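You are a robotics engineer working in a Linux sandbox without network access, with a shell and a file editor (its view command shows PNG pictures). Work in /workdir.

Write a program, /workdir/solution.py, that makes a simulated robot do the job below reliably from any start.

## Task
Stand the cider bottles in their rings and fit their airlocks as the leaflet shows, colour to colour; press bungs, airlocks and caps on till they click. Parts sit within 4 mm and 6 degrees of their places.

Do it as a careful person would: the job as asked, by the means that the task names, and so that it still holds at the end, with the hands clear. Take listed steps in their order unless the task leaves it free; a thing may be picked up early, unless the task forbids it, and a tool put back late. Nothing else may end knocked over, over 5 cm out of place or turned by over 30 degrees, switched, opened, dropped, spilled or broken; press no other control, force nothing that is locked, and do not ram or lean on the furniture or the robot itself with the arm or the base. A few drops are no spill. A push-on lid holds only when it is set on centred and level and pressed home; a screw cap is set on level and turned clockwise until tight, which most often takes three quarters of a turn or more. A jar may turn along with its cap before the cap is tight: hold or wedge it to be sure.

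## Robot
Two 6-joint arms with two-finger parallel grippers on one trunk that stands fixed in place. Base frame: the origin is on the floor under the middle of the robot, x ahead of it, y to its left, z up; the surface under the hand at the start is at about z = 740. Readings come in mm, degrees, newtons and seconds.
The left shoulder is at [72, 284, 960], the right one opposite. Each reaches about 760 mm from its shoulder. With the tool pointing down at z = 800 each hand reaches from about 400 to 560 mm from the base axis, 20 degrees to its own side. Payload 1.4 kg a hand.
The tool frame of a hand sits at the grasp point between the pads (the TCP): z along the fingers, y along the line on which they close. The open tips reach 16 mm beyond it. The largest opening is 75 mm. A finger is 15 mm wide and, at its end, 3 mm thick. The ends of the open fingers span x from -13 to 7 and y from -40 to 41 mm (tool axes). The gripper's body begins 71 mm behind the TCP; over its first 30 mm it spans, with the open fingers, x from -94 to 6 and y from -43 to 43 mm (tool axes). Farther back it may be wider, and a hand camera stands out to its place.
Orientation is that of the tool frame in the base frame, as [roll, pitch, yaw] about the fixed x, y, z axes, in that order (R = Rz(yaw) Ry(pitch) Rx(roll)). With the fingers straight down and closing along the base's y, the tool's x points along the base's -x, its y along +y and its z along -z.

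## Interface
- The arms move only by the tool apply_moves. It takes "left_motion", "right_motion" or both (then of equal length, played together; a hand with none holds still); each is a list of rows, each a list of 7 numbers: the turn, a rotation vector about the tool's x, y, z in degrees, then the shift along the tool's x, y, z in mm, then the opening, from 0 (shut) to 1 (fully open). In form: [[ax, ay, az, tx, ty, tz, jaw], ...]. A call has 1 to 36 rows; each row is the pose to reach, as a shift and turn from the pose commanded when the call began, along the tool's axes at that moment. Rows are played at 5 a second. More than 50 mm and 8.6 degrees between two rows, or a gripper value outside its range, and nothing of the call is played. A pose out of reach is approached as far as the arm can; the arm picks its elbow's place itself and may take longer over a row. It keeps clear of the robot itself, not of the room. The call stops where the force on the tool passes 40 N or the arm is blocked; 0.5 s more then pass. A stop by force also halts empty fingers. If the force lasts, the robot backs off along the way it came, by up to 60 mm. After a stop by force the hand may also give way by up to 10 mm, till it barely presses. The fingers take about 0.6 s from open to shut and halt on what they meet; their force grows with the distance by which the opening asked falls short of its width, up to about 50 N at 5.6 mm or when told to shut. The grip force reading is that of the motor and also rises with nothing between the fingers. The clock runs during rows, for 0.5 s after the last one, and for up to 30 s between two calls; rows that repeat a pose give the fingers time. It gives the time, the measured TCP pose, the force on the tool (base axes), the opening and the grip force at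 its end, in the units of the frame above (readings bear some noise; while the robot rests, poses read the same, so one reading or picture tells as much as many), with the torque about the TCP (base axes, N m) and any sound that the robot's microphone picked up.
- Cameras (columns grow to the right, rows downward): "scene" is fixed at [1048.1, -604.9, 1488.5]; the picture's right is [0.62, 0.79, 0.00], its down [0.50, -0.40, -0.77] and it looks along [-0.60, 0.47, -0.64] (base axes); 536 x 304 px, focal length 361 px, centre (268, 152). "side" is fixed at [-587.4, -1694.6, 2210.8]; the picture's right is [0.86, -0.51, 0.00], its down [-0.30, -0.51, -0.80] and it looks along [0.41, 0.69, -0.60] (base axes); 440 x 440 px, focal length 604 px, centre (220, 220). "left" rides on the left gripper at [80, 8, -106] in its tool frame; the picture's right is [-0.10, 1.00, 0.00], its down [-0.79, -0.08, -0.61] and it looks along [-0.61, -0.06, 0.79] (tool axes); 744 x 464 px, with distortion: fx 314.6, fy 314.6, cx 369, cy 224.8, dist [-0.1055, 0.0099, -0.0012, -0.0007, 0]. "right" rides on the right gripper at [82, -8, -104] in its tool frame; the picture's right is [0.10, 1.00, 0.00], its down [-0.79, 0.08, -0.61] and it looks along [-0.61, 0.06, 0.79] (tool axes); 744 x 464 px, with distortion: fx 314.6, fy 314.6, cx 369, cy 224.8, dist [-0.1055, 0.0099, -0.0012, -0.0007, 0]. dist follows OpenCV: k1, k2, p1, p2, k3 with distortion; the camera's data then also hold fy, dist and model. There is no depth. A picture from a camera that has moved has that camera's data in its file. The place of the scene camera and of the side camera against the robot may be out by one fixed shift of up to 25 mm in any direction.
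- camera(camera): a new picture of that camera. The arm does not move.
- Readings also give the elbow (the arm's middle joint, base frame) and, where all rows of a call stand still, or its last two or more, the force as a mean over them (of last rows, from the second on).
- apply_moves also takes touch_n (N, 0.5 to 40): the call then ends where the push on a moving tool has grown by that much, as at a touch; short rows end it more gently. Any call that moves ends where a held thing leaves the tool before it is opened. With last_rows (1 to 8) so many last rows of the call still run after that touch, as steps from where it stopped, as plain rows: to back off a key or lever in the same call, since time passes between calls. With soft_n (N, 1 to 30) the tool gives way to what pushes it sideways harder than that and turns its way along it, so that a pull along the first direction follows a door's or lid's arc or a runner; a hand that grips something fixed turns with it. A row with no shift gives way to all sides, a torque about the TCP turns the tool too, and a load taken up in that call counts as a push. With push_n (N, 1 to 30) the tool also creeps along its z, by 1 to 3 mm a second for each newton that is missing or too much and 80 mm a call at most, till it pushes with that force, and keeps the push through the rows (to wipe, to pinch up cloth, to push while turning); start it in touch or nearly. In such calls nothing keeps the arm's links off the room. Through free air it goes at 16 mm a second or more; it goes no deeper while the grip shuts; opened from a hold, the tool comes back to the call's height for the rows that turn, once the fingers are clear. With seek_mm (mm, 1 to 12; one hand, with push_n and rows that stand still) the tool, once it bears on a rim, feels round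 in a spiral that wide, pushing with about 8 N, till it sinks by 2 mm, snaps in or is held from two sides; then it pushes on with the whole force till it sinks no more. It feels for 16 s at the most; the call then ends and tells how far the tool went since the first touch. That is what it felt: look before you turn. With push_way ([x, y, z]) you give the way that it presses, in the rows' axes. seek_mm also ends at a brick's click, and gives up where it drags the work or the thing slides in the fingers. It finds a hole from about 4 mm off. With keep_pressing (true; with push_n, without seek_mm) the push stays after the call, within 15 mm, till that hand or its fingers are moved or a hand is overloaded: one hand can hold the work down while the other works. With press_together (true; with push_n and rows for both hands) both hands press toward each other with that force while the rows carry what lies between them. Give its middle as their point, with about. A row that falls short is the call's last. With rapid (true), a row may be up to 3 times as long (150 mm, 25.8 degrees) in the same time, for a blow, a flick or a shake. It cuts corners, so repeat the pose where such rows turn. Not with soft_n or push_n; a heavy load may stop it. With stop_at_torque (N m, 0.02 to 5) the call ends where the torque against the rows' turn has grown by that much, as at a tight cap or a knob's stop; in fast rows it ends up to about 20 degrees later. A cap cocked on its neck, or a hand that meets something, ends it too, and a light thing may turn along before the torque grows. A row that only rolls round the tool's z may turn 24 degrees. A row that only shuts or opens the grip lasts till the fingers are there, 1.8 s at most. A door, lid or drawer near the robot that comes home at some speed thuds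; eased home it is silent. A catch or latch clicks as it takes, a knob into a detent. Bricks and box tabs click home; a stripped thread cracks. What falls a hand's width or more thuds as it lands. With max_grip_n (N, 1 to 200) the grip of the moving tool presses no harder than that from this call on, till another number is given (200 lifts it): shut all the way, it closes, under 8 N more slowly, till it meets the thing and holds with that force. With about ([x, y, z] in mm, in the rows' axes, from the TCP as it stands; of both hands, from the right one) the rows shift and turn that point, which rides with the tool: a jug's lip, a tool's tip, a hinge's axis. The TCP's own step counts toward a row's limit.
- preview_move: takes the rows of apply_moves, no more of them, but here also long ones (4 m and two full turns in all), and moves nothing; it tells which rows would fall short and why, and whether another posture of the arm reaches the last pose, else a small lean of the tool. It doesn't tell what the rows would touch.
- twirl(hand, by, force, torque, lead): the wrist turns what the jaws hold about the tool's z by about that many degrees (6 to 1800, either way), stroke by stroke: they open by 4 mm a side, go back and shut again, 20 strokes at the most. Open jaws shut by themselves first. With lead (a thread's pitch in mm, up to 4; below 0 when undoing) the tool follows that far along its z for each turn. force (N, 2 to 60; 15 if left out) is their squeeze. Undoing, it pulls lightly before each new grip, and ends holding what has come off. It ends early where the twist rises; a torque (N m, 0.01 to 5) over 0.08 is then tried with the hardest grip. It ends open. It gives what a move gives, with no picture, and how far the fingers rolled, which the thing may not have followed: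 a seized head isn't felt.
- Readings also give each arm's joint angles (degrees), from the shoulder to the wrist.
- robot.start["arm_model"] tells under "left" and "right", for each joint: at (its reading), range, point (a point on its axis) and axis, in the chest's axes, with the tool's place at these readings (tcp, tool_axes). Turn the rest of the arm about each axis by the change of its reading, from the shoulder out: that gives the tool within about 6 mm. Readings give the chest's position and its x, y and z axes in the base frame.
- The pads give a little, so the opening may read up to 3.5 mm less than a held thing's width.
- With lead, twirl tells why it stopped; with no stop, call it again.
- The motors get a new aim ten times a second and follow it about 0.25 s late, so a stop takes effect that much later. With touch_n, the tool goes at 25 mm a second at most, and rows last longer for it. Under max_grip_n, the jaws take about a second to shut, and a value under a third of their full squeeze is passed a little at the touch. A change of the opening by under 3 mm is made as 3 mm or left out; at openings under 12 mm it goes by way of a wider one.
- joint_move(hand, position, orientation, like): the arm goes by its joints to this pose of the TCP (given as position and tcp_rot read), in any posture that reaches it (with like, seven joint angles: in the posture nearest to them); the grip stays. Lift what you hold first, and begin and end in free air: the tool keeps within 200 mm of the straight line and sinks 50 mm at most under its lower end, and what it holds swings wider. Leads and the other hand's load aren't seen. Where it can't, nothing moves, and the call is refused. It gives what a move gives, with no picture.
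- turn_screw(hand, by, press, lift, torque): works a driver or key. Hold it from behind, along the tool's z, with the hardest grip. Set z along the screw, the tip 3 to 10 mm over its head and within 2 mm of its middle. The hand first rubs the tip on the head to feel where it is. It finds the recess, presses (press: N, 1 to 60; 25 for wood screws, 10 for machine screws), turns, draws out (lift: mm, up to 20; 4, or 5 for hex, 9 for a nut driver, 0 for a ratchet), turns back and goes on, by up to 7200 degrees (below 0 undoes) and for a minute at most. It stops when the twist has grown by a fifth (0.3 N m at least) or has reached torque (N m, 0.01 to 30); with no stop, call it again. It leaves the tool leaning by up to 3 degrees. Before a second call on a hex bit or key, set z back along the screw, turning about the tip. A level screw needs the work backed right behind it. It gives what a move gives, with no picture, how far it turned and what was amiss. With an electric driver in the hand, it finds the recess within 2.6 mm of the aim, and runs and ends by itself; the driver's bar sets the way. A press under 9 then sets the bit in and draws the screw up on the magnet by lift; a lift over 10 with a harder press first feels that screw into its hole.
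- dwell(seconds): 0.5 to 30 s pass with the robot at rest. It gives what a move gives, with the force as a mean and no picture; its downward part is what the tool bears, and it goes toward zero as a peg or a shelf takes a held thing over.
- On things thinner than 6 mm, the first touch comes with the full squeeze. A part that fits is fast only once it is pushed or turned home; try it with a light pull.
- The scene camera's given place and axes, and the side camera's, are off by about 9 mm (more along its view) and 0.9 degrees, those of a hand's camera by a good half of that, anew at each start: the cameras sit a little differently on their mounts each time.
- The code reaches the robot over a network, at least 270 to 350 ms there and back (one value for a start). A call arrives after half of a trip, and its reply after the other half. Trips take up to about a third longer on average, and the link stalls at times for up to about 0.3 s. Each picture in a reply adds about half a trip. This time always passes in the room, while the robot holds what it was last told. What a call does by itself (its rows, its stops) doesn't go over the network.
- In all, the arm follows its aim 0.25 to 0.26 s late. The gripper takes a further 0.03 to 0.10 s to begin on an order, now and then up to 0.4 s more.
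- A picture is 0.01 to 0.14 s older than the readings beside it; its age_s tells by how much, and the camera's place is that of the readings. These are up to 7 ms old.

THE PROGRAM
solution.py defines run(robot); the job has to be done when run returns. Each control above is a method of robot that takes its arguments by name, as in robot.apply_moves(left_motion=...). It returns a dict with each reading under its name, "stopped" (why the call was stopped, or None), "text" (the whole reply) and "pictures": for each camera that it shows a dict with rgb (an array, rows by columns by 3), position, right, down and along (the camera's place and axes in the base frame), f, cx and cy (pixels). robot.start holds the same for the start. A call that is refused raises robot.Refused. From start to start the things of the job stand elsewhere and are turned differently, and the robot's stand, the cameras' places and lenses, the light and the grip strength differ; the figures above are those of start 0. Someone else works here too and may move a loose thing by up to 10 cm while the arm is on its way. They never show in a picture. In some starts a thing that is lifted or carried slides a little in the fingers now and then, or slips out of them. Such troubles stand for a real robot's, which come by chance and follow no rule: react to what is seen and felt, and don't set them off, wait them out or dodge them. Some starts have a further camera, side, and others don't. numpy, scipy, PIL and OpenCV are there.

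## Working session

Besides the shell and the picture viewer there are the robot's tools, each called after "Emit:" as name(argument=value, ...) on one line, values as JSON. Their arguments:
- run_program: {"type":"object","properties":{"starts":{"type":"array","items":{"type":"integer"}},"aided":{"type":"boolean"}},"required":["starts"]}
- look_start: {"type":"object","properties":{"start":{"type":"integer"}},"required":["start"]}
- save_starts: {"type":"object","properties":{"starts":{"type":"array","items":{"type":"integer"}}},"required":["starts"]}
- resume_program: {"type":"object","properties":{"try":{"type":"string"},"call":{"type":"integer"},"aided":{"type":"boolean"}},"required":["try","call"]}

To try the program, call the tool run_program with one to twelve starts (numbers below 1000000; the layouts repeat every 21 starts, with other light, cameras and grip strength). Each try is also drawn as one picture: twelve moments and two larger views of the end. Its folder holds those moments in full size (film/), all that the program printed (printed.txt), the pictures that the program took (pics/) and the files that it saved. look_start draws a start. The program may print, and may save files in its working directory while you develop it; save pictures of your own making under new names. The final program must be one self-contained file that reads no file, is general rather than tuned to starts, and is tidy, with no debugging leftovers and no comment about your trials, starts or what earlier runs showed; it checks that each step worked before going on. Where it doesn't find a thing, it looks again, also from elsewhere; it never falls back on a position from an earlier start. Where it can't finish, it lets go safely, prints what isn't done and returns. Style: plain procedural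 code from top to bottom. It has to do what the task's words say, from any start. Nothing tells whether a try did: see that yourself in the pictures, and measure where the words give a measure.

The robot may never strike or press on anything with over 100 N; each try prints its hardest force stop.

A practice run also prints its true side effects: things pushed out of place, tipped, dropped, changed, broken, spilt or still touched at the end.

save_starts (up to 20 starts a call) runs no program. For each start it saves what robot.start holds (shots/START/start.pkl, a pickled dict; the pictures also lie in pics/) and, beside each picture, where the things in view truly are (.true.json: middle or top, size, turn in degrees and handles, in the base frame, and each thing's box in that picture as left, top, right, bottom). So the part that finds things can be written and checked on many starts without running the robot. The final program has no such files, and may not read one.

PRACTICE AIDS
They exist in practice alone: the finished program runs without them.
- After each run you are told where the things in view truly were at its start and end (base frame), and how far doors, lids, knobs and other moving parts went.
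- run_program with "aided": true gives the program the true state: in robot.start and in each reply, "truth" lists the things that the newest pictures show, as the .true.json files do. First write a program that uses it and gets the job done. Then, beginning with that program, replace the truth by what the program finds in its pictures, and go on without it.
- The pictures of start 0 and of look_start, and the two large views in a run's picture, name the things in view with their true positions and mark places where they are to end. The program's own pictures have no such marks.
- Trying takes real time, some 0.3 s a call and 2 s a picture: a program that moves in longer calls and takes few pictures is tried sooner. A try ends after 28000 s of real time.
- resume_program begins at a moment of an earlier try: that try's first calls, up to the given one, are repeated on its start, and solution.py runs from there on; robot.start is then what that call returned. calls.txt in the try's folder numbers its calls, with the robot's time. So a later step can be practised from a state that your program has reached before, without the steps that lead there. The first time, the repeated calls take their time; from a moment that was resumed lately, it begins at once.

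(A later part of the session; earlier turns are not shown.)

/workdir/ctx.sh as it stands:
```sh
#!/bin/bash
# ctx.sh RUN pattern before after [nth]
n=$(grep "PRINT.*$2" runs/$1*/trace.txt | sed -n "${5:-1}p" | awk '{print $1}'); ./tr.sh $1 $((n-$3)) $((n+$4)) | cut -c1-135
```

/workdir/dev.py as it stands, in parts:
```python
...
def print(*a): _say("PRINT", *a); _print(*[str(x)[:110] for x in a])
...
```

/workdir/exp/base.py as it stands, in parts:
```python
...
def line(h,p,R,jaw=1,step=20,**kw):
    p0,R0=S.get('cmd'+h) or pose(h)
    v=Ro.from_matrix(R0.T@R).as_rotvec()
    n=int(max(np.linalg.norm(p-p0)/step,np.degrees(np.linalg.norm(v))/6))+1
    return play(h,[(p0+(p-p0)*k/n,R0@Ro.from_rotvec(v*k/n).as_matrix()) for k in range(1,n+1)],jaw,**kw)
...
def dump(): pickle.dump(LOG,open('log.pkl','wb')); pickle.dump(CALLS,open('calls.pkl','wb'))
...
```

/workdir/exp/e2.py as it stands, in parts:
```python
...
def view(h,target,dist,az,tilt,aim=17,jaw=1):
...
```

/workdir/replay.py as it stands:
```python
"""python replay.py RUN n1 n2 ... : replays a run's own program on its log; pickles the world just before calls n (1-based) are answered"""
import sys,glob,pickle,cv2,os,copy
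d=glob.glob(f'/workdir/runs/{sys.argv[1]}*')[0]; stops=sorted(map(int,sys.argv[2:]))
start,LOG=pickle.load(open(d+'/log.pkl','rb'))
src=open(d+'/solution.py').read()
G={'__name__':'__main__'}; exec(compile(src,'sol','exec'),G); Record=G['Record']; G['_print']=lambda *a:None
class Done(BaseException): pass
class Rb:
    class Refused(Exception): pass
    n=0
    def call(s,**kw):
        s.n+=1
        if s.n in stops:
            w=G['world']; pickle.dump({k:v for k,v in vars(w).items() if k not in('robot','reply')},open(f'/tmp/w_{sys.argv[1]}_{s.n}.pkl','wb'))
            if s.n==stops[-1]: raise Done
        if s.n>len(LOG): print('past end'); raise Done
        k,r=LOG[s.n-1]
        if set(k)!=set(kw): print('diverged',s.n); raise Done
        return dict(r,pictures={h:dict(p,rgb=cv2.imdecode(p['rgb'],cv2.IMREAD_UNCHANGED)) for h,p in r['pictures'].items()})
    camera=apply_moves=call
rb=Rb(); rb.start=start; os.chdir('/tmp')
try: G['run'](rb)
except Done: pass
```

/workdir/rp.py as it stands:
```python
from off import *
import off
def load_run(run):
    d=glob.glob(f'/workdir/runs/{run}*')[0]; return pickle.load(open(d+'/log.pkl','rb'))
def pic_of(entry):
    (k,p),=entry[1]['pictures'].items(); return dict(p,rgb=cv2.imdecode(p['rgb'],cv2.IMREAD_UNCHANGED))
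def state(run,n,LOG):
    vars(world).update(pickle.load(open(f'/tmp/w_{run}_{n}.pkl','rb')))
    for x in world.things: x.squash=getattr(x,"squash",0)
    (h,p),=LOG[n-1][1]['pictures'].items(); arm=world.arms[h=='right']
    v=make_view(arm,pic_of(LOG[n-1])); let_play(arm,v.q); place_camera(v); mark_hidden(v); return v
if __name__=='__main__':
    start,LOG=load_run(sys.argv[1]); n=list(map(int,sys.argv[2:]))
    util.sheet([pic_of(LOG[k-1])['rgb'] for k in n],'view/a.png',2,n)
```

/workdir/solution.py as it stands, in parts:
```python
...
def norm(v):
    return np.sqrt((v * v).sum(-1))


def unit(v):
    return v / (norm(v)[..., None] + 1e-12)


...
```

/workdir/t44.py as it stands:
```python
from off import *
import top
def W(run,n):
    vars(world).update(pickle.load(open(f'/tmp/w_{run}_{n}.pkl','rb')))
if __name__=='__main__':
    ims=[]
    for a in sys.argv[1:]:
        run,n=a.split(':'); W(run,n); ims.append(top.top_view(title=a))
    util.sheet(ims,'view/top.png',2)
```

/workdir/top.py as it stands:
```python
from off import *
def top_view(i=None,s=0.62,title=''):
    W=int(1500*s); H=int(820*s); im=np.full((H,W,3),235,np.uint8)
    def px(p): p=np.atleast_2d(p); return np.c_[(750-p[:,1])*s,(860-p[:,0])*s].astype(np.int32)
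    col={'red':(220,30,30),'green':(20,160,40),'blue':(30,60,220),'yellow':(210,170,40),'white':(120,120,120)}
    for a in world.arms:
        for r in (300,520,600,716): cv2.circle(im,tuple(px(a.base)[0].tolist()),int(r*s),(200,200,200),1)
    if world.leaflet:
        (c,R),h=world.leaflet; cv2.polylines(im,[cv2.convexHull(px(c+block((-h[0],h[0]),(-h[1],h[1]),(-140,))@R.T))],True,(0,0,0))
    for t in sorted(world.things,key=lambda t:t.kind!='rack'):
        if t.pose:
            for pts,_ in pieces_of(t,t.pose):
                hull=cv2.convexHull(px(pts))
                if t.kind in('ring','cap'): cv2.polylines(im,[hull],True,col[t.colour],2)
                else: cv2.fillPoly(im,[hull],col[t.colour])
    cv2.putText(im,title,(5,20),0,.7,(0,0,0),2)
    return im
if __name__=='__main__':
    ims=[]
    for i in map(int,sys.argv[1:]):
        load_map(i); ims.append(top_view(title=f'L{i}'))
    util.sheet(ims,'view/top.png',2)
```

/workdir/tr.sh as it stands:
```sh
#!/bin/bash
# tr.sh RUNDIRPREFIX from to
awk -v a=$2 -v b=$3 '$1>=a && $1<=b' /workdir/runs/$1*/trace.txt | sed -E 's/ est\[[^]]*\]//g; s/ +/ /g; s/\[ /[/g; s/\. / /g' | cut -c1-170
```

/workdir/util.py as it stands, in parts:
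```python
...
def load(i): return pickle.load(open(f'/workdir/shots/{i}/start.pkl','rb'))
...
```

Emit:
run_program(starts=[317,318,320,322,324,328,329,332], aided=true)

```text
start 317: the program ran to its end; ended at 1263 s after 594 calls; force stops 0; side effects: none; picture: runs/033_start317/film.png
truly, at the start (base frame, mm): red trial bottle middle [652.0, 566.0, 812.0], turned 3.0 degrees; airlock float middle [710.0, 194.0, 762.0], turned 17.0 degrees; green trial bottle middle [315.0, 297.0, 812.0], turned -94.0 degrees; airlock float middle [415.0, 122.0, 762.0], turned -8.0 degrees; blue trial bottle middle [375.0, 572.0, 812.0], turned -60.0 degrees; airlock float middle [585.0, 269.0, 762.0], turned -3.0 degrees; red bung middle [609.0, -137.0, 753.0], turned -59.0 degrees; red airlock middle [635.0, 155.0, 757.0], turned -158.0 degrees; red airlock cap middle [327.0, 11.0, 747.0], turned 59.0 degrees; green bung middle [443.0, -168.0, 753.0], turned -64.0 degrees; green airlock middle [638.0, -220.0, 757.0], turned -63.0 degrees; green airlock cap middle [320.0, 140.0, 747.0], turned -121.0 degrees; blue bung middle [489.0, -104.0, 753.0], turned 65.0 degrees; blue airlock middle [409.0, 203.0, 757.0], turned -126.0 degrees; blue airlock cap middle [645.0, 331.0, 747.0], turned 136.0 degrees
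truly, at the end (base frame, mm): red trial bottle middle [501.0, 400.0, 832.0], turned -9.0 degrees; airlock float middle [338.0, -122.0, 762.0], turned -11.0 degrees; green trial bottle middle [501.0, 299.0, 832.0], turned -113.0 degrees; airlock float middle [503.0, 299.0, 959.0], turned 21.0 degrees; blue trial bottle middle [500.0, 199.0, 832.0], turned -114.0 degrees; airlock float middle [500.0, 401.0, 959.0], turned 15.0 degrees; red bung middle [501.0, 400.0, 906.0], turned -9.0 degrees; red airlock middle [501.0, 400.0, 944.0], turned -151.0 degrees; red airlock cap middle [327.0, 11.0, 747.0], turned 59.0 degrees; green bung middle [501.0, 299.0, 906.0], turned -10.0 degrees; green airlock middle [501.0, 299.0, 944.0], turned -165.0 degrees; green airlock cap middle [320.0, 140.0, 747.0], turned -121.0 degrees; blue bung middle [500.0, 199.0, 906.0], turned 70.0 degrees; blue airlock middle [500.0, 199.0, 944.0], turned 177.0 degrees; blue airlock cap middle [361.0, 452.0, 747.0], turned 160.0 degrees
green airlock: it has moved
white float: it is not where it was
white float: no hand can get at it
white float: no hand can get at it
white float: no hand can get at it
white float: no hand can get at it
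white float: no hand can get at it
white float: no hand can get at it
white float: no hand can get at it
white float: no hand can get at it
white float: no hand can get at it
white float: no hand can get at it
Not fitted: red cap, green cap, blue cap, white float
calls 594 pics 144 t 1263 cpu 159

start 318: the program ran to its end; ended at 1331 s after 666 calls; force stops 0; side effects: none; picture: runs/033_start318/film.png
truly, at the start (base frame, mm): red trial bottle middle [318.0, 293.0, 812.0], turned 141.0 degrees; airlock float middle [376.0, -337.0, 762.0], turned -30.0 degrees; green trial bottle middle [598.0, 430.0, 812.0], turned -20.0 degrees; airlock float middle [379.0, 189.0, 762.0], turned -4.0 degrees; blue trial bottle middle [440.0, 383.0, 812.0], turned 132.0 degrees; airlock float middle [368.0, -383.0, 762.0], turned 164.0 degrees; red bung middle [713.0, -319.0, 753.0], turned -15.0 degrees; red airlock middle [475.0, -441.0, 757.0], turned -128.0 degrees; red airlock cap middle [547.0, -342.0, 747.0], turned -136.0 degrees; green bung middle [625.0, -393.0, 753.0], turned 76.0 degrees; green airlock middle [637.0, 56.0, 757.0], turned 70.0 degrees; green airlock cap middle [314.0, -169.0, 747.0], turned -105.0 degrees; blue bung middle [369.0, -33.0, 753.0], turned -147.0 degrees; blue airlock middle [707.0, -170.0, 757.0], turned -88.0 degrees; blue airlock cap middle [666.0, -63.0, 747.0], turned -104.0 degrees
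truly, at the end (base frame, mm): red trial bottle middle [501.0, 199.0, 832.0], turned 110.0 degrees; airlock float middle [497.0, 2.0, 959.0], turned -29.0 degrees; green trial bottle middle [499.0, 100.0, 832.0], turned -59.0 degrees; airlock float middle [500.0, 199.0, 959.0], turned 12.0 degrees; blue trial bottle middle [499.0, 1.0, 832.0], turned 87.0 degrees; airlock float middle [497.0, 101.0, 959.0], turned -125.0 degrees; red bung middle [501.0, 199.0, 906.0], turned 64.0 degrees; red airlock middle [501.0, 199.0, 944.0], turned 147.0 degrees; red airlock cap middle [501.0, 199.0, 983.0], turned -53.0 degrees; green bung middle [499.0, 100.0, 906.0], turned 129.0 degrees; green airlock middle [499.0, 100.0, 944.0], turned 138.0 degrees; green airlock cap middle [499.0, 100.0, 983.0], turned -67.0 degrees; blue bung middle [499.0, 1.0, 906.0], turned -144.0 degrees; blue airlock middle [499.0, 1.0, 944.0], turned 174.0 degrees; blue airlock cap middle [499.0, 1.0, 983.0], turned -89.0 degrees
All three bottles are fitted.
calls 666 pics 147 t 1330 cpu 98

start 320: the program ran to its end; ended at 1259 s after 640 calls; force stops 0; side effects: none; picture: runs/033_start320/film.png
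truly, at the start (base frame, mm): red trial bottle middle [421.0, 658.0, 812.0], turned 15.0 degrees; airlock float middle [536.0, 342.0, 762.0], turned -152.0 degrees; green trial bottle middle [555.0, 433.0, 812.0], turned -175.0 degrees; airlock float middle [721.0, -133.0, 762.0], turned -161.0 degrees; blue trial bottle middle [439.0, 491.0, 812.0], turned 1.0 degrees; airlock float middle [300.0, 118.0, 762.0], turned 156.0 degrees; red bung middle [735.0, -84.0, 753.0], turned -80.0 degrees; red airlock middle [620.0, -95.0, 757.0], turned 9.0 degrees; red airlock cap middle [559.0, -305.0, 747.0], turned -27.0 degrees; green bung middle [500.0, -180.0, 753.0], turned 57.0 degrees; green airlock middle [531.0, 110.0, 757.0], turned -131.0 degrees; green airlock cap middle [413.0, -134.0, 747.0], turned 85.0 degrees; blue bung middle [324.0, -59.0, 753.0], turned -131.0 degrees; blue airlock middle [639.0, 232.0, 757.0], turned 22.0 degrees; blue airlock cap middle [271.0, -152.0, 747.0], turned 92.0 degrees; airlock rack middle [560.0, -50.0, 755.0], turned -90.0 degrees
truly, at the end (base frame, mm): red trial bottle middle [451.0, 349.0, 832.0], turned -23.0 degrees; airlock float middle [451.0, 250.0, 959.0], turned 116.0 degrees; green trial bottle middle [450.0, 249.0, 832.0], turned 163.0 degrees; airlock float middle [451.0, 349.0, 959.0], turned -85.0 degrees; blue trial bottle middle [449.0, 150.0, 832.0], turned -47.0 degrees; red bung middle [451.0, 349.0, 906.0], turned 14.0 degrees; red airlock middle [451.0, 349.0, 944.0], turned 177.0 degrees; red airlock cap middle [451.0, 349.0, 983.0], turned 104.0 degrees; green bung middle [450.0, 249.0, 906.0], turned 99.0 degrees; green airlock middle [450.0, 249.0, 944.0], turned 170.0 degrees; green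 airlock cap middle [450.0, 249.0, 983.0], turned 129.0 degrees; blue bung middle [449.0, 150.0, 906.0], turned -96.0 degrees; blue airlock middle [449.0, 150.0, 944.0], turned 175.0 degrees; blue airlock cap middle [449.0, 150.0, 983.0], turned 136.0 degrees
red airlock: no hand can get at it
red airlock: no hand can get at it
red airlock: no hand can get at it
red airlock: no hand can get at it
red bung: it has moved
All three bottles are fitted.
calls 640 pics 145 t 1259 cpu 105

start 322: the program ran to its end; ended at 1350 s after 683 calls; force stops 0; side effects: none; picture: runs/033_start322/film.png
truly, at the start (base frame, mm): red trial bottle middle [254.0, 376.0, 812.0], turned 31.0 degrees; airlock float middle [604.0, -92.0, 762.0], turned -86.0 degrees; green trial bottle middle [430.0, 594.0, 812.0], turned -20.0 degrees; airlock float middle [556.0, 168.0, 762.0], turned 19.0 degrees; blue trial bottle middle [586.0, 613.0, 812.0], turned -75.0 degrees; airlock float middle [474.0, 174.0, 762.0], turned 59.0 degrees; red bung middle [401.0, -42.0, 753.0], turned 84.0 degrees; red airlock middle [432.0, 13.0, 757.0], turned -82.0 degrees; red airlock cap middle [628.0, -162.0, 747.0], turned 27.0 degrees; green bung middle [543.0, -220.0, 753.0], turned 33.0 degrees; green airlock middle [612.0, -4.0, 757.0], turned -33.0 degrees; green airlock cap middle [341.0, 30.0, 747.0], turned -33.0 degrees; blue bung middle [688.0, -75.0, 753.0], turned 176.0 degrees; blue airlock middle [642.0, 153.0, 757.0], turned 104.0 degrees; blue airlock cap middle [580.0, 283.0, 747.0], turned 23.0 degrees; airlock rack middle [547.0, 46.0, 755.0], turned -86.0 degrees
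truly, at the end (base frame, mm): red trial bottle middle [449.0, 449.0, 832.0], turned 1.0 degrees; airlock float middle [451.0, 448.0, 959.0], turned -7.0 degrees; green trial bottle middle [450.0, 350.0, 832.0], turned -51.0 degrees; airlock float middle [451.0, 351.0, 959.0], turned 33.0 degrees; blue trial bottle middle [449.0, 248.0, 832.0], turned -113.0 degrees; airlock float middle [448.0, 248.0, 959.0], turned -30.0 degrees; red bung middle [449.0, 449.0, 906.0], turned 160.0 degrees; red airlock middle [449.0, 449.0, 944.0], turned 100.0 degrees; red airlock cap middle [449.0, 449.0, 983.0], turned 118.0 degrees; green bung middle [450.0, 350.0, 906.0], turned 87.0 degrees; green airlock middle [450.0, 350.0, 944.0], turned -146.0 degrees; green airlock cap middle [450.0, 350.0, 983.0], turned 18.0 degrees; blue bung middle [449.0, 248.0, 906.0], turned -137.0 degrees; blue airlock middle [449.0, 248.0, 944.0], turned -160.0 degrees; blue airlock cap middle [449.0, 248.0, 983.0], turned 77.0 degrees
All three bottles are fitted.
calls 683 pics 153 t 1349 cpu 125

start 324: the program ran to its end; ended at 1207 s after 632 calls; force stops 0; side effects: none; picture: runs/033_start324/film.png
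truly, at the start (base frame, mm): red trial bottle middle [308.0, 357.0, 812.0], turned 43.0 degrees; airlock float middle [593.0, 228.0, 762.0], turned -39.0 degrees; green trial bottle middle [421.0, 272.0, 812.0], turned -125.0 degrees; airlock float middle [595.0, -16.0, 762.0], turned 85.0 degrees; blue trial bottle middle [365.0, 156.0, 812.0], turned -176.0 degrees; airlock float middle [710.0, -34.0, 762.0], turned 113.0 degrees; red bung middle [542.0, -431.0, 753.0], turned -129.0 degrees; red airlock middle [469.0, -431.0, 757.0], turned -168.0 degrees; red airlock cap middle [434.0, -288.0, 747.0], turned 81.0 degrees; green bung middle [683.0, -269.0, 753.0], turned -126.0 degrees; green airlock middle [552.0, -303.0, 757.0], turned 151.0 degrees; green airlock cap middle [359.0, 38.0, 747.0], turned -154.0 degrees; blue bung middle [678.0, 39.0, 753.0], turned 162.0 degrees; blue airlock middle [426.0, -196.0, 757.0], turned -142.0 degrees; blue airlock cap middle [282.0, -67.0, 747.0], turned -26.0 degrees
truly, at the end (base frame, mm): red trial bottle middle [501.0, 199.0, 832.0], turned -3.0 degrees; airlock float middle [502.0, 0.0, 959.0], turned -18.0 degrees; green trial bottle middle [499.0, 99.0, 832.0], turned -145.0 degrees; airlock float middle [500.0, 98.0, 959.0], turned 31.0 degrees; blue trial bottle middle [499.0, -1.0, 832.0], turned 162.0 degrees; airlock float middle [502.0, 200.0, 959.0], turned -172.0 degrees; red bung middle [501.0, 199.0, 906.0], turned -39.0 degrees; red airlock middle [501.0, 199.0, 944.0], turned 159.0 degrees; red airlock cap middle [501.0, 199.0, 983.0], turned 126.0 degrees; green bung middle [499.0, 99.0, 906.0], turned -100.0 degrees; green airlock middle [499.0, 99.0, 944.0], turned 160.0 degrees;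 green airlock cap middle [499.0, 99.0, 983.0], turned -136.0 degrees; blue bung middle [499.0, -1.0, 906.0], turned 177.0 degrees; blue airlock middle [499.0, -1.0, 944.0], turned -143.0 degrees; blue airlock cap middle [499.0, -1.0, 983.0], turned 8.0 degrees
All three bottles are fitted.
calls 632 pics 137 t 1206 cpu 83

start 328: the program ran to its end; ended at 1233 s after 618 calls; force stops 0; side effects: none; picture: runs/033_start328/film.png
truly, at the start (base frame, mm): red trial bottle middle [390.0, 376.0, 812.0], turned -118.0 degrees; airlock float middle [707.0, -4.0, 762.0], turned -167.0 degrees; green trial bottle middle [745.0, 402.0, 812.0], turned -91.0 degrees; airlock float middle [593.0, 29.0, 762.0], turned 72.0 degrees; blue trial bottle middle [653.0, 155.0, 812.0], turned -23.0 degrees; airlock float middle [541.0, -466.0, 762.0], turned 99.0 degrees; red bung middle [312.0, -196.0, 753.0], turned -140.0 degrees; red airlock middle [461.0, -353.0, 757.0], turned 8.0 degrees; red airlock cap middle [393.0, -135.0, 747.0], turned 20.0 degrees; green bung middle [458.0, -161.0, 753.0], turned -125.0 degrees; green airlock middle [689.0, -276.0, 757.0], turned -145.0 degrees; green airlock cap middle [389.0, -361.0, 747.0], turned -111.0 degrees; blue bung middle [491.0, -293.0, 753.0], turned 2.0 degrees; blue airlock middle [703.0, -186.0, 757.0], turned 23.0 degrees; blue airlock cap middle [324.0, -2.0, 747.0], turned 42.0 degrees; airlock rack middle [610.0, -200.0, 755.0], turned -90.0 degrees
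truly, at the end (base frame, mm): red trial bottle middle [499.0, 199.0, 832.0], turned -145.0 degrees; airlock float middle [500.0, 199.0, 959.0], turned -119.0 degrees; green trial bottle middle [498.0, 101.0, 832.0], turned -125.0 degrees; airlock float middle [498.0, 101.0, 959.0], turned 51.0 degrees; blue trial bottle middle [500.0, 1.0, 832.0], turned -44.0 degrees; airlock float middle [502.0, 1.0, 959.0], turned 153.0 degrees; red bung middle [499.0, 199.0, 906.0], turned -87.0 degrees; red airlock middle [499.0, 199.0, 944.0], turned 29.0 degrees; red airlock cap middle [499.0, 199.0, 983.0], turned 60.0 degrees; green bung middle [498.0, 101.0, 906.0], turned -100.0 degrees; green airlock middle [498.0, 101.0, 944.0], turned 136.0 degrees; green airlock cap middle [498.0, 101.0, 983.0], turned -58.0 degrees; blue bung middle [500.0, 1.0, 906.0], turned 35.0 degrees; blue airlock middle [500.0, 1.0, 944.0], turned 112.0 degrees; blue airlock cap middle [500.0, 1.0, 983.0], turned 29.0 degrees
All three bottles are fitted.
calls 618 pics 140 t 1233 cpu 91

start 329: the program ran to its end; ended at 1180 s after 646 calls; force stops 0; side effects: none; picture: runs/033_start329/film.png
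truly, at the start (base frame, mm): red trial bottle middle [368.0, 550.0, 812.0], turned 108.0 degrees; airlock float middle [358.0, 218.0, 762.0], turned 39.0 degrees; green trial bottle middle [354.0, 387.0, 812.0], turned -4.0 degrees; airlock float middle [605.0, 234.0, 762.0], turned 9.0 degrees; blue trial bottle middle [604.0, 587.0, 812.0], turned -83.0 degrees; airlock float middle [438.0, -203.0, 762.0], turned -47.0 degrees; red bung middle [683.0, -26.0, 753.0], turned 3.0 degrees; red airlock middle [684.0, 112.0, 757.0], turned -55.0 degrees; red airlock cap middle [298.0, 132.0, 747.0], turned -91.0 degrees; green bung middle [529.0, -97.0, 753.0], turned -172.0 degrees; green airlock middle [473.0, 3.0, 757.0], turned 82.0 degrees; green airlock cap middle [387.0, 12.0, 747.0], turned 8.0 degrees; blue bung middle [445.0, -88.0, 753.0], turned -100.0 degrees; blue airlock middle [298.0, 134.0, 771.0], turned -143.0 degrees; blue airlock cap middle [681.0, 290.0, 747.0], turned -100.0 degrees
truly, at the end (base frame, mm): red trial bottle middle [499.0, 399.0, 832.0], turned 81.0 degrees; airlock float middle [497.0, 200.0, 959.0], turned 33.0 degrees; green trial bottle middle [499.0, 299.0, 832.0], turned -20.0 degrees; airlock float middle [498.0, 398.0, 959.0], turned -33.0 degrees; blue trial bottle middle [498.0, 200.0, 832.0], turned -124.0 degrees; airlock float middle [499.0, 300.0, 959.0], turned 16.0 degrees; red bung middle [499.0, 399.0, 906.0], turned 36.0 degrees; red airlock middle [499.0, 399.0, 944.0], turned -160.0 degrees; red airlock cap middle [499.0, 399.0, 983.0], turned -32.0 degrees; green bung middle [499.0, 299.0, 906.0], turned -131.0 degrees; green airlock middle [499.0, 299.0, 944.0], turned -163.0 degrees; green airlock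 cap middle [499.0, 299.0, 983.0], turned 39.0 degrees; blue bung middle [498.0, 200.0, 906.0], turned -79.0 degrees; blue airlock middle [498.0, 200.0, 944.0], turned 158.0 degrees; blue airlock cap middle [498.0, 200.0, 983.0], turned -115.0 degrees
All three bottles are fitted.
calls 646 pics 147 t 1180 cpu 87

start 332: the program ran to its end; ended at 1138 s after 635 calls; force stops 0; side effects: none; picture: runs/033_start332/film.png
truly, at the start (base frame, mm): red trial bottle middle [336.0, 601.0, 812.0], turned -147.0 degrees; airlock float middle [589.0, 341.0, 762.0], turned -104.0 degrees; green trial bottle middle [341.0, 416.0, 812.0], turned 172.0 degrees; airlock float middle [657.0, 234.0, 762.0], turned 175.0 degrees; blue trial bottle middle [533.0, 605.0, 812.0], turned 163.0 degrees; airlock float middle [611.0, 180.0, 762.0], turned 178.0 degrees; red bung middle [371.0, -103.0, 753.0], turned -57.0 degrees; red airlock middle [652.0, -193.0, 757.0], turned -106.0 degrees; red airlock cap middle [553.0, -139.0, 747.0], turned -11.0 degrees; green bung middle [704.0, 79.0, 753.0], turned 66.0 degrees; green airlock middle [390.0, 129.0, 757.0], turned 32.0 degrees; green airlock cap middle [275.0, 57.0, 747.0], turned 32.0 degrees; blue bung middle [471.0, -232.0, 753.0], turned 153.0 degrees; blue airlock middle [470.0, -45.0, 757.0], turned 46.0 degrees; blue airlock cap middle [676.0, 171.0, 747.0], turned 6.0 degrees
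truly, at the end (base frame, mm): red trial bottle middle [498.0, 399.0, 832.0], turned 178.0 degrees; airlock float middle [498.0, 298.0, 959.0], turned -91.0 degrees; green trial bottle middle [500.0, 300.0, 832.0], turned 149.0 degrees; airlock float middle [496.0, 399.0, 959.0], turned 174.0 degrees; blue trial bottle middle [499.0, 199.0, 832.0], turned 118.0 degrees; airlock float middle [499.0, 197.0, 959.0], turned 91.0 degrees; red bung middle [498.0, 399.0, 906.0], turned 3.0 degrees; red airlock middle [498.0, 399.0, 944.0], turned 162.0 degrees; red airlock cap middle [498.0, 399.0, 983.0], turned 44.0 degrees; green bung middle [500.0, 300.0, 906.0], turned 85.0 degrees; green airlock middle [500.0, 300.0, 944.0], turned 180.0 degrees; green airlock cap middle [500.0, 300.0, 983.0], turned 92.0 degrees; blue bung middle [499.0, 199.0, 906.0], turned 153.0 degrees; blue airlock middle [499.0, 199.0, 944.0], turned 108.0 degrees; blue airlock cap middle [499.0, 199.0, 983.0], turned -21.0 degrees
All three bottles are fitted.
calls 635 pics 143 t 1138 cpu 89
```

```bash
cd /workdir && ./ctx.sh 033_start317 "not where" 12 30 | cut -c1-170; tail -22 runs/033_start317/trace.txt | cut -c1-170 | head -8; grep -n "flo" runs/033_start317/trace.txt | grep -E "pick|put_down|insert" | cut -c1-100
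```

```text
502 1033.6 HEARD/STOP snap None
503 1036.2 push_until_click True
504 1037.8 set_jaws w53.8 f0.0
505 1039.9 pick flo-w [47 28 0 0 33 22 0.]
509 1049.2 locate rac-y None true[[610.0, 0.0, 755.0]]
509 1049.2 locate flo-w None true[[338.0, -122.0, 762.0], [415.0, 122.0, 762.0], [475.0, 22.0, 762.0]]
509 1049.2 look flo-w UNSEEN[none] t0 err[10.3 22.4 0 ] t0
509 1049.2 PRINT white float: it is not where it was
509 1049.2 recover 
509 1049.2 search flo-w 
515 1063.8 locate flo-w None true[[338.0, -122.0, 762.0], [415.0, 122.0, 762.0], [475.0, 22.0, 762.0]]
518 1074.5 locate flo-w None true[[338.0, -122.0, 762.0], [415.0, 122.0, 762.0], [475.0, 22.0, 762.0]]
524 1094.0 locate flo-w None true[[338.0, -122.0, 762.0], [415.0, 122.0, 762.0], [475.0, 22.0, 762.0]]
531 1117.5 locate flo-w None true[[338.0, -122.0, 762.0], [415.0, 122.0, 762.0], [475.0, 22.0, 762.0]]
586 1246.5    settle miss[ 0.2 -0.2  0.8] trim[-0.   0.2 -0.4  0.   0.1 -0.2]
587 1247.8    dip True [ 0.5  0.2 -4.4]
588 1250.1    sink True
589 1251.8    set_jaws w40.8 f0.0
592 1254.9    locate rac-y None  true[[610.0, 0.0, 755.0]]
592 1254.9    look bot-g[0.90 n99 s0.8] est[499.6 300.1 833.3] t0 err[-1.4  1.1  1.3] t0
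592 1254.9    shows_float True [[255.0, 255.0, 255.0], [138.0, 248.0, 148.0]]
592 1254.9 PRINT white float: no hand can get at it
26: 53  141.0 pick flo-w  [-3. 16.  0.  0. 33. 22.  0.]
39: 71  185.1 pick flo-w  [-9. 42.  0.  0. 33. 22.  0.]
325:505 1039.9 pick flo-w  [47. 28.  0.  0. 33. 22.  0.]
343:540 1147.6 pick flo-w  [-34.  24.   0.   0.  33.  22.   0.]
358:566 1210.0 pick flo-w  [-27.  24.   0.   0.  33.  22.   0.]
```

```bash
cd /workdir && (timeout 560 python replay.py 033_start320 33 > /tmp/r1.txt 2>&1 &) ; timeout 560 python replay.py 033_start317 590 | tail -3; python t44.py 033_start317:590;  ./ctx.sh 033_start320 "no hand" 6 14 | cut -c1-150
```

```text
 37 75.8 locate rin-r 0.82 
 37 75.8 locate rin-g 0.83 
 37 75.8 locate rin-b 0.83 
 37 75.8 locate bot-r 0.94 t0 err[2.4 2.1 0.7] t0
 37 75.8 locate bot-g 0.84 t0 err[1.2 0.5 1 ] t0
 37 75.8 locate bot-b 1.0 t0 err[1.1 -0 0.9] t0
 37 75.8 locate air-r 0.77 t92 err[-0.8 -1.4 0.3] t90
 37 75.8 locate air-g 0.88 t91 err[-1.2 -0.7 0.3] t90
 37 75.8 locate air-b 0.99 t92 err[-0.9 -0.7 0.1] t90
 37 75.8 locate rac-y 1.0 t0 err[-1.3 -0.6 -0.2] t0
 37 75.8 locate flo-w 1.0 t0 err[0.1 -0.6 -0.3] t0
 37 75.8 locate flo-w 1.0 t0 err[-236.5 -224.2 0.2] t0
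 37 75.8 locate flo-w 0.83 t0 err[-0.9 -1.5 0.5] t0
 37 75.8 PRINT red airlock: no hand can get at it
 37 75.8 recover 
 37 75.8 PRINT red airlock: no hand can get at it
 37 75.8 recover 
 37 75.8 PRINT red airlock: no hand can get at it
 37 75.8 recover 
 37 75.8 PRINT red airlock: no hand can get at it
 37 75.8 recover 
 37 75.8 pick air-g [47 16 0 0 42 34 0.]
 40 110.0 locate air-r None true[[620.0, -95.0, 757.0]]
 40 110.0 look air-g[0.84 n98 s0.9] t91 err[-1.4 -0.8 -0.1] t90
 42 113.1 look air-g[0.91 n106 s1.2] t91 err[-1.1 -0.3 -0.1] t90
 43 115.6 settle miss[0.1 0.5 1 ] trim[0 0 0 0 0 0.]
 44 118.7 set_jaws w32.0 f17.5
 45 120.9 put_down left 
 46 120.9 look air-g[0.83 n97 s1.5] t90 err[-1 0.1 -1 ] t90
 50 135.4 look air-g[0.94 n110 s0.9] t90 err[-2.5 0.6 -0.9] t90
 51 137.7 settle miss[-0.4 -0.5 -0.3] trim[0 0 0 0 0 0.]
```

```bash
cd /workdir && sed -n 20,52p runs/033_start317/trace.txt | cut -c1-150; sed -n 334,346p runs/033_start317/trace.txt | cut -c1-150
```

```text
 45  122.7 put_down left  
 46  122.7    look cap-b[0.93 n84 s2.3] est[644.5 329.8 783. ] t0 err[-1.5 -0.2 -1. ] t0
 49  133.0    locate flo-w None  true[[710.0, 194.0, 762.0], [415.0, 122.0, 762.0], [585.0, 269.0, 762.0]]
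 49  133.0    look cap-b[0.99 n89 s0.3] est[356.7 446.5 771.1] t0 err[-2.3 -1.5 -0.9] t0
 50  135.7    settle miss[-0.2  0.3  0.1] trim[0. 0. 0. 0. 0. 0.]
 52  139.0    set_jaws w59.0 f0.0
 53  141.0 pick flo-w  [-3. 16.  0.  0. 33. 22.  0.]
 56  155.3    locate rac-y None  true[[610.0, 0.0, 755.0]]
 56  155.3    look flo-w[0.97 n63 s0.8] est[583.4 268.5 762.2] t0 err[-1.6 -0.5  0.2] t0
 58  158.4    locate rac-y None  true[[610.0, 0.0, 755.0]]
 58  158.4    look flo-w[0.92 n73 s1.1] est[583.1 269.  762.2] t0 err[-1.9  0.   0.2] t0
 61  163.1    settle miss[ 0.3 -0.6 -0.2] trim[-0.1 -0.4  0.9 -0.6 -0.1 -0.2]
 62  166.0    set_jaws w21.3 f16.0
 63  168.3 put_down left  
 64  168.3    locate rac-y None  true[[610.0, 0.0, 755.0]]
 64  168.3    look flo-w[0.84 n76 s2.2] est[582.2 267.7 793.8] t1 err[-1.8  0.7 -0.2] t1
 67  177.5    look flo-w[0.84 n76 s0.8] est[474.9  21.  785.2] t1 err[-0.1 -1.  -0.8] t2
 68  179.8    settle miss[-0.1  1.1  1.1] trim[0. 0. 0. 0. 0. 0.]
 70  183.1    set_jaws w41.3 f0.1
 71  185.1 pick flo-w  [-9. 42.  0.  0. 33. 22.  0.]
 74  191.1    look flo-w[0.76 n63 s2.0] est[708.2 195.1 762.4] t0 err[-1.8  1.1  0.4] t0
 76  193.9    locate flo-w None  true[[710.0, 194.0, 762.0], [415.0, 122.0, 762.0], [475.0, 22.0, 762.0]]
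 76  193.9    look flo-w[0.64 n58 s0.9] est[708.6 194.5 762.4] t0 err[-1.4  0.5  0.4] t0
 80  199.5    settle miss[-0.3  0.2 -0.4] trim[ 0.1  0.1 -0.3  0.5 -0.1  0. ]
 81  202.8    set_jaws w20.8 f15.3
 82  205.1 put_down left  
 83  205.1    locate air-r None  true[[635.0, 155.0, 757.0]]
 83  205.1    find_slid None  est[708.8 195.4 793.1] t3 err[-0.2  1.4  0.1] t1
 83  205.1    look flo-w[0.66 n59 s2.7] est[708.8 195.4 793.1] t3 err[-0.2  1.4  0.1] t1
 86  215.8    locate rac-y None  true[[610.0, 0.0, 755.0]]
 86  215.8    look flo-w[0.72 n65 s2.4] est[ 336.5 -123.   783.8] t2 err[-0.5 -3.   0.8] t1
 87  218.1    settle miss[-0.4  1.3 -0.4] trim[0. 0. 0. 0. 0. 0.]
 89  221.4    set_jaws w40.8 f0.0
524 1094.0    locate flo-w None  true[[338.0, -122.0, 762.0], [415.0, 122.0, 762.0], [475.0, 22.0, 762.0]]
531 1117.5    locate flo-w None  true[[338.0, -122.0, 762.0], [415.0, 122.0, 762.0], [475.0, 22.0, 762.0]]
540 1147.6    locate flo-w 0.88  est[440.1 292.  750.2] t87 err[ 25.1 170.  -11.8] t0
540 1147.6 PRINT white float: no hand can get at it
540 1147.6 recover 
540 1147.6 PRINT white float: no hand can get at it
540 1147.6 recover 
540 1147.6 PRINT white float: no hand can get at it
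540 1147.6 recover 
540 1147.6 pick flo-w  [-34.  24.   0.   0.  33.  22.   0.]
544 1173.3    look flo-w[0.94 n66 s1.4] est[474.8  19.8 762.5] t0 err[-0.2 -2.2  0.5] t0
546 1176.2    look flo-w[1.00 n83 s1.7] est[474.9  19.2 762.5] t1 err[-0.1 -2.8  0.5] t0
548 1179.6    settle miss[-0.   0.  -0.8] trim[-0.1  0.2 -0.2 -0.  -0.  -0.2]
```

View /workdir/view/top.png

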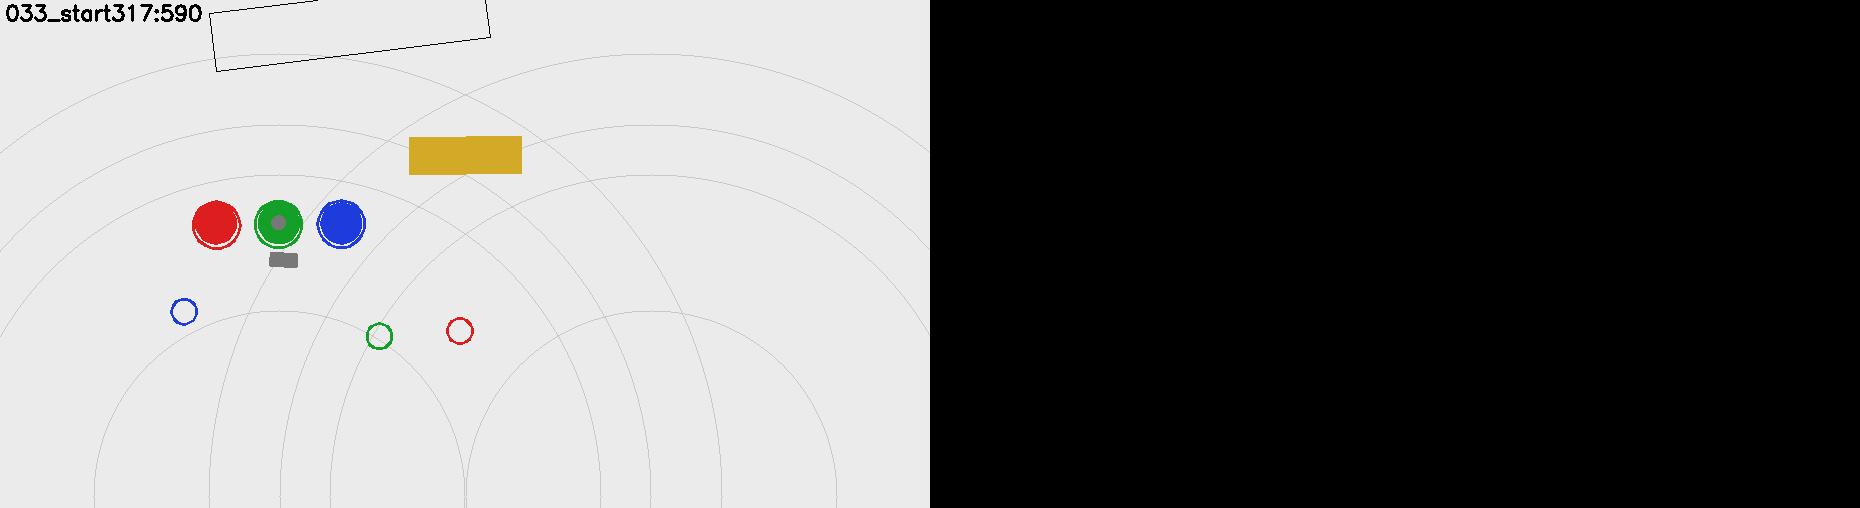

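```bash
cd /workdir && python - <<'E'
from rp import *
start,LOG=load_run('033_start317')
print([n+1 for n,(k,r) in enumerate(LOG) if 'camera' in k and 500<n<545])
E
python rp.py 033_start317 509 511 513 515; grep -n "flo-w" runs/033_start317/trace.txt | sed -n 18,60p | grep -v None | cut -c1-150 | head -20
```

```text
[509, 512, 515, 518, 521, 524, 527, 529, 531, 533, 535, 537, 540, 544]
138:227  466.3    locate flo-w 1.0  est[414.8 156.2 762. ] t0 err[-0.2 34.2 -0. ] t0
157:252  504.5 inspect flo-w 
160:255  510.4    locate flo-w 0.85  est[ 486.8 -350.5  751.1] t95 err[ 148.8 -228.5  -10.9] t0
161:255  510.4    look flo-w[0.52 n35 s2.6] est[425.  144.5 762. ] t0 err[10.  22.5 -0. ] t0
162:255  510.4 inspect flo-w 
164:259  523.0    locate flo-w 0.91  est[ 632.7 -226.2  750.4] t96 err[ 157.7 -248.2  -11.6] t0
165:259  523.0    look flo-w[0.91 n20 s2.7] est[ 632.7 -226.2  750.4] t96 err[ 157.7 -248.2  -11.6] t0
166:259  523.0 inspect flo-w 
167:262  530.6    look flo-w UNSEEN[0.83 n10 s2.1] est[ 632.9 -226.1  750.4] t96 err[ 157.9 -248.1  -11.6] t0
168:262  530.6 search flo-w 
171:272  554.9    locate flo-w 1.0  est[474.9  20.  762.1] t0 err[-0.1 -2.   0.1] t0
206:317  650.2    locate flo-w 0.89  est[347.6  31.1 751.4] t90 err[-67.4 -90.9 -10.6] t0
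211:325  678.3 inspect flo-w 
215:329  694.3    look flo-w UNSEEN[0.48 n31 s1.4] est[347.5  31.  751.4] t90 err[-67.5 -91.  -10.6] t0
216:329  694.3 search flo-w 
217:333  704.2    locate flo-w 0.97  est[474.6  20.7 762.7] t0 err[-0.4 -1.3  0.7] t0
325:505 1039.9 pick flo-w  [47. 28.  0.  0. 33. 22.  0.]
328:509 1049.2    look flo-w UNSEEN[none] est[425.3 144.4 762. ] t0 err[10.3 22.4  0. ] t0
331:509 1049.2 search flo-w 
336:540 1147.6    locate flo-w 0.88  est[440.1 292.  750.2] t87 err[ 25.1 170.  -11.8] t0Traceback (most recent call last):
  File "/workdir/rp.py", line 14, in <module>
    util.sheet([pic_of(LOG[k-1])['rgb'] for k in n],'view/a.png',2,n)
                ~~~~~~^^^^^^^^^^
  File "/workdir/rp.py", line 6, in pic_of
    (k,p),=entry[1]['pictures'].items(); return dict(p,rgb=cv2.imdecode(p['rgb'],cv2.IMREAD_UNCHANGED))
    ^^^^^^
ValueError: not enough values to unpack (expected 1, got 0)
```

View /workdir/view/a.png

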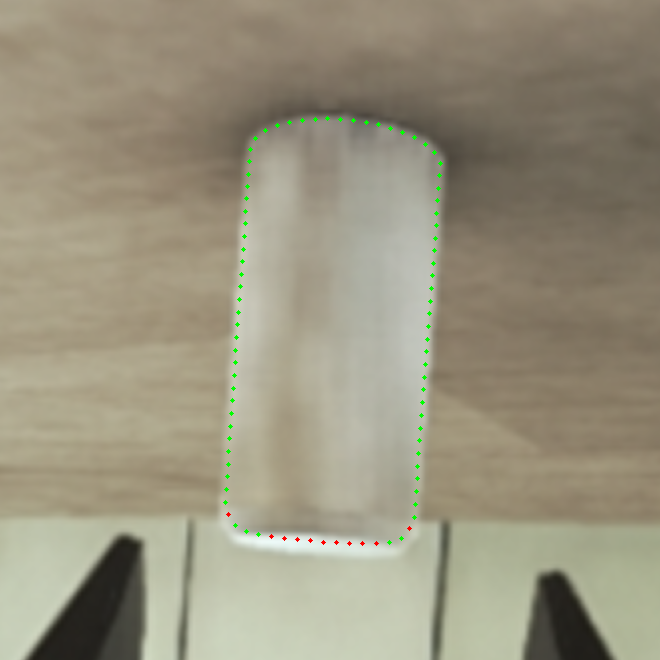

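```bash
cd /workdir && python rp.py 033_start317 227 255 259 317 509 512; sed -n 134,168p runs/033_start317/trace.txt | grep flo | cut -c1-170; (timeout 560 python replay.py 033_start317 227 255 259 317 509 512 515 518 540 > /tmp/r1.txt 2>&1 &)
```

```text
227  466.3    locate flo-w 1.0  est[414.8 156.2 762. ] t0 err[-0.2 34.2 -0. ] t0
227  466.3    locate flo-w None  true[[338.0, -122.0, 762.0], [415.0, 122.0, 762.0], [475.0, 22.0, 762.0]]
227  466.3    locate flo-w None  true[[338.0, -122.0, 762.0], [415.0, 122.0, 762.0], [475.0, 22.0, 762.0]]
229  469.7    locate flo-w None  true[[338.0, -122.0, 762.0], [415.0, 122.0, 762.0], [475.0, 22.0, 762.0]]
234  476.3    locate flo-w None  true[[338.0, -122.0, 762.0], [415.0, 122.0, 762.0], [475.0, 22.0, 762.0]]
252  504.5 inspect flo-w 
255  510.4    locate flo-w None  true[[338.0, -122.0, 762.0], [415.0, 122.0, 762.0], [475.0, 22.0, 762.0]]
255  510.4    locate flo-w 0.85  est[ 486.8 -350.5  751.1] t95 err[ 148.8 -228.5  -10.9] t0
255  510.4    look flo-w[0.52 n35 s2.6] est[425.  144.5 762. ] t0 err[10.  22.5 -0. ] t0
255  510.4 inspect flo-w 
259  523.0    locate flo-w 0.91  est[ 632.7 -226.2  750.4] t96 err[ 157.7 -248.2  -11.6] t0
259  523.0    look flo-w[0.91 n20 s2.7] est[ 632.7 -226.2  750.4] t96 err[ 157.7 -248.2  -11.6] t0
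259  523.0 inspect flo-w 
262  530.6    look flo-w UNSEEN[0.83 n10 s2.1] est[ 632.9 -226.1  750.4] t96 err[ 157.9 -248.1  -11.6] t0
262  530.6 search flo-w 
```

View /workdir/view/a.png

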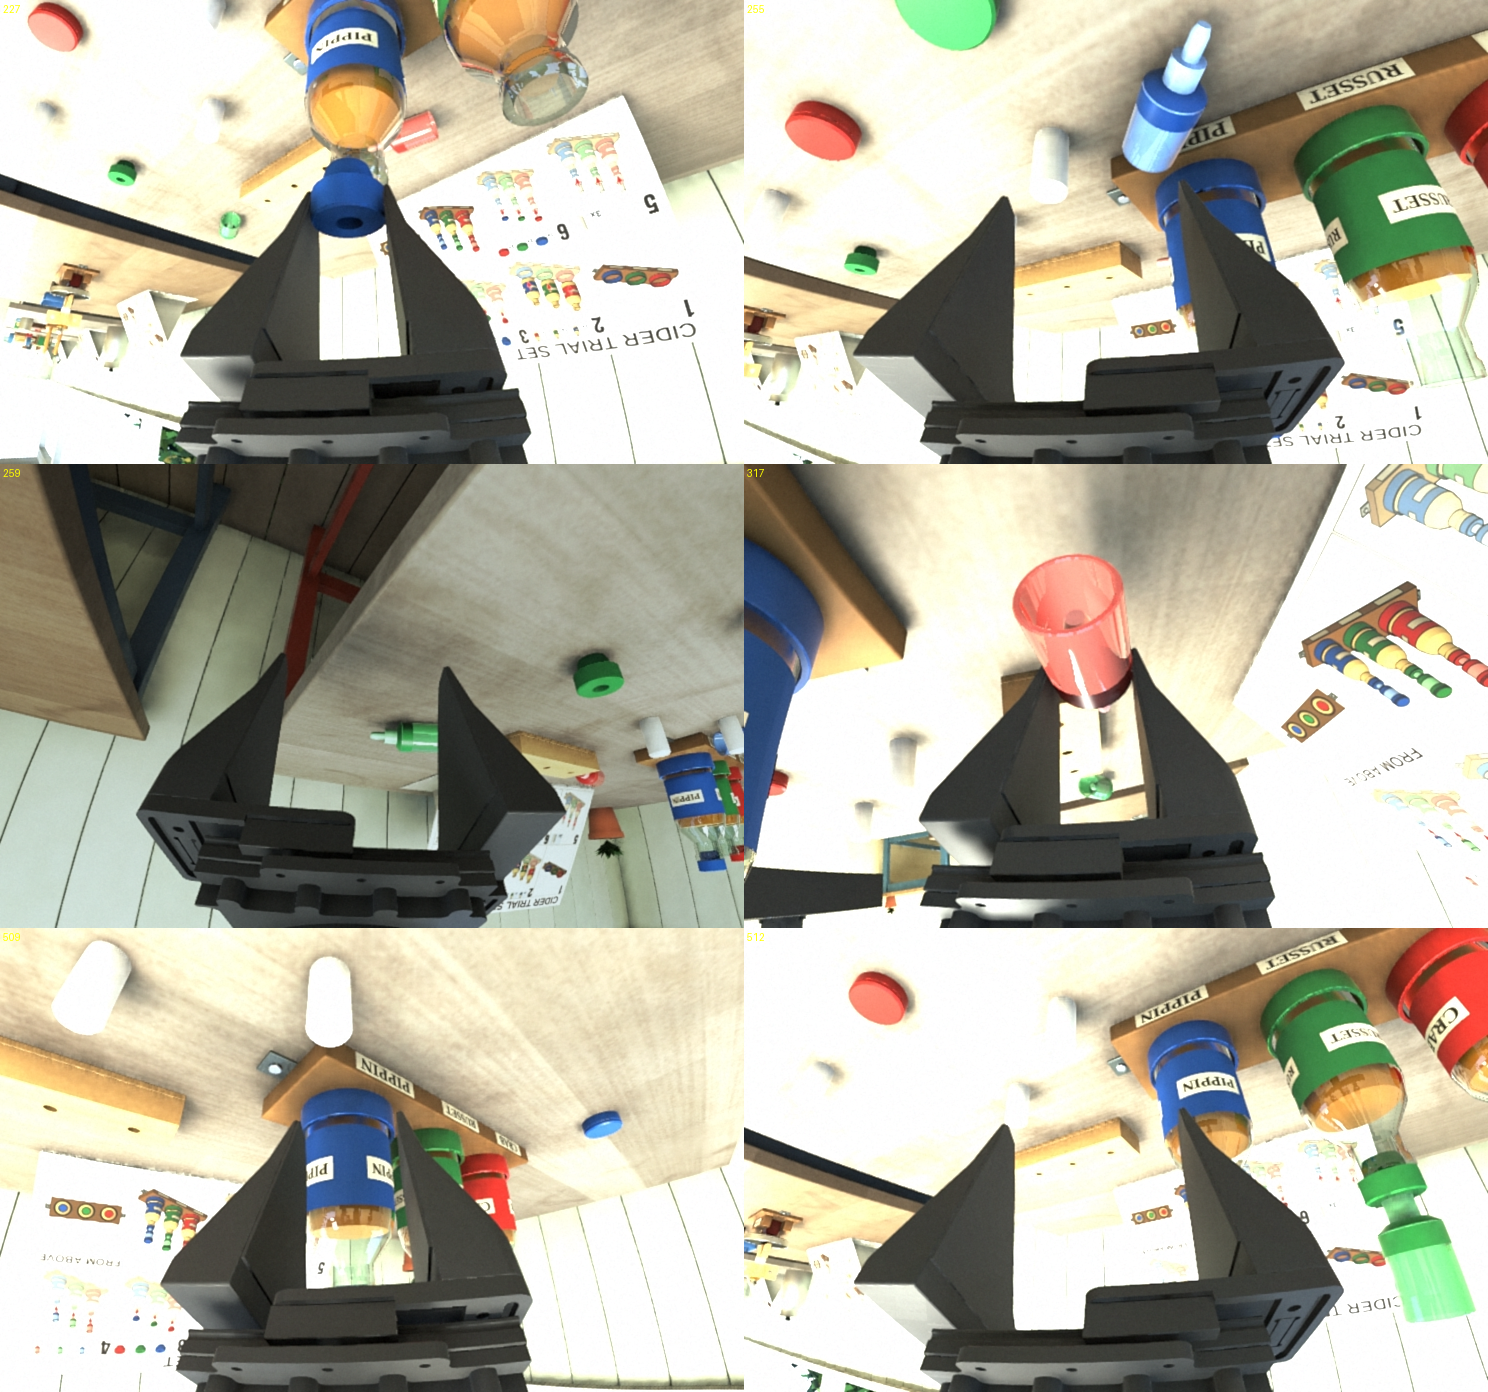

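```bash
cd /workdir && cat > fl.py <<'E'
"""fl.py RUN... : replays runs, records every white match that passed looks_right"""
import sys,glob,pickle,cv2,os,numpy as np
for run in sys.argv[1:]:
    d=glob.glob(f'/workdir/runs/{run}*')[0]
    start,LOG=pickle.load(open(d+'/log.pkl','rb'))
    G={'__name__':'__main__'}; exec(compile(open(d+'/solution.py').read(),'sol','exec'),G); G['_print']=lambda *a:None
    out=[]; lr=G['looks_right']; known={}
    class Done(BaseException): pass
    class Rb:
        class Refused(Exception): pass
        n=0
        def call(s,**kw):
            s.n+=1
            if s.n>=len(LOG): raise Done
            k,r=LOG[s.n-1]
            if set(k)!=set(kw): print('diverged',s.n); raise Done
            return dict(r,pictures={h:dict(p,rgb=cv2.imdecode(p['rgb'],cv2.IMREAD_UNCHANGED)) for h,p in r['pictures'].items()})
        camera=apply_moves=call
    rb=Rb(); rb.start=start
    allf=np.array([t['centre'] for k,r in LOG[:60] for t in (r.get('truth') or []) if t['name'].endswith('float')],float)
    def hook(view,thing,match):
        ok=lr(view,thing,match)
        if thing.colour=='white' and ok and not thing.holder:
            g=G; p,R=match.pose; unit,norm=g['unit'],g['norm']; ax=R[:,2]; mid=p+22*ax
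            s=view.camera[0]-mid; s=unit(s-ax*(s@ax)); t=np.cross(ax,s); a=np.radians(np.arange(-50,51,10.))
            P=p+np.arange(4,41,2.)[:,None,None]*ax+11*(np.cos(a)[:,None]*s+np.sin(a)[:,None]*t)
            px=g['project'](view,P); free=g['lookup'](g['in_plain_view'](view,thing,match.pose),px.reshape(-1,2)).reshape(px.shape[:2])
            T=np.array([x['centre'] for k,r in LOG[max(rb.n-4,0):rb.n] for x in (r.get('truth') or []) if x['name'].endswith('float')]+(allf.tolist() if rb.n<60 else [])+[[0,0,0]],float)
            c=np.rint(g['project'](view,mid)).astype(int); sc=view.lens['f']/norm(mid-view.camera[0]); h=int(45*sc)
            crop=cv2.resize(cv2.getRectSubPix(view.rgb,(2*h,2*h),(float(c[0]),float(c[1]))),(120,120),interpolation=cv2.INTER_CUBIC)
            for q in (match.line.pixels-c)/h*60+60: cv2.circle(crop,tuple(q.astype(int).tolist()),0,(255,0,0))
            out.append(dict(run=run,n=rb.n,patch=g['sample'](view.rgb,px),free=free,err=norm(T-mid).min(),mid=mid,score=match.score,share=match.line.share,count=match.count,
                scale=sc,standing=abs(ax[2])>.75,crop=crop,endon=abs(unit(view.camera[0]-mid)@ax),fresh=g['world'].cov[thing.slot,thing.slot]>1e4,
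                inner=g['sample'](view.rgb,match.line.pixels-2*match.line.normals),outer=g['sample'](view.rgb,match.line.pixels+3*match.line.normals)))
        return ok
    G['looks_right']=hook; os.chdir('/tmp')
    try: G['run'](rb)
    except Done: pass
    pickle.dump(out,open(f'/tmp/fl_{run}.pkl','wb')); print(run,len(out),sum(o['err']>10 for o in out),flush=True)
E
sleep 100; cat /tmp/r1.txt; (timeout 450 python fl.py 033_start318 033_start322 032_start268 > /tmp/r2.txt 2>&1 &); timeout 450 python fl.py 033_start317 032_start252 033_start324; cat /tmp/r2.txt
```

```text
033_start317 453 261
032_start252 217 38
033_start324 186 19
033_start318 152 25
033_start322 377 174
```

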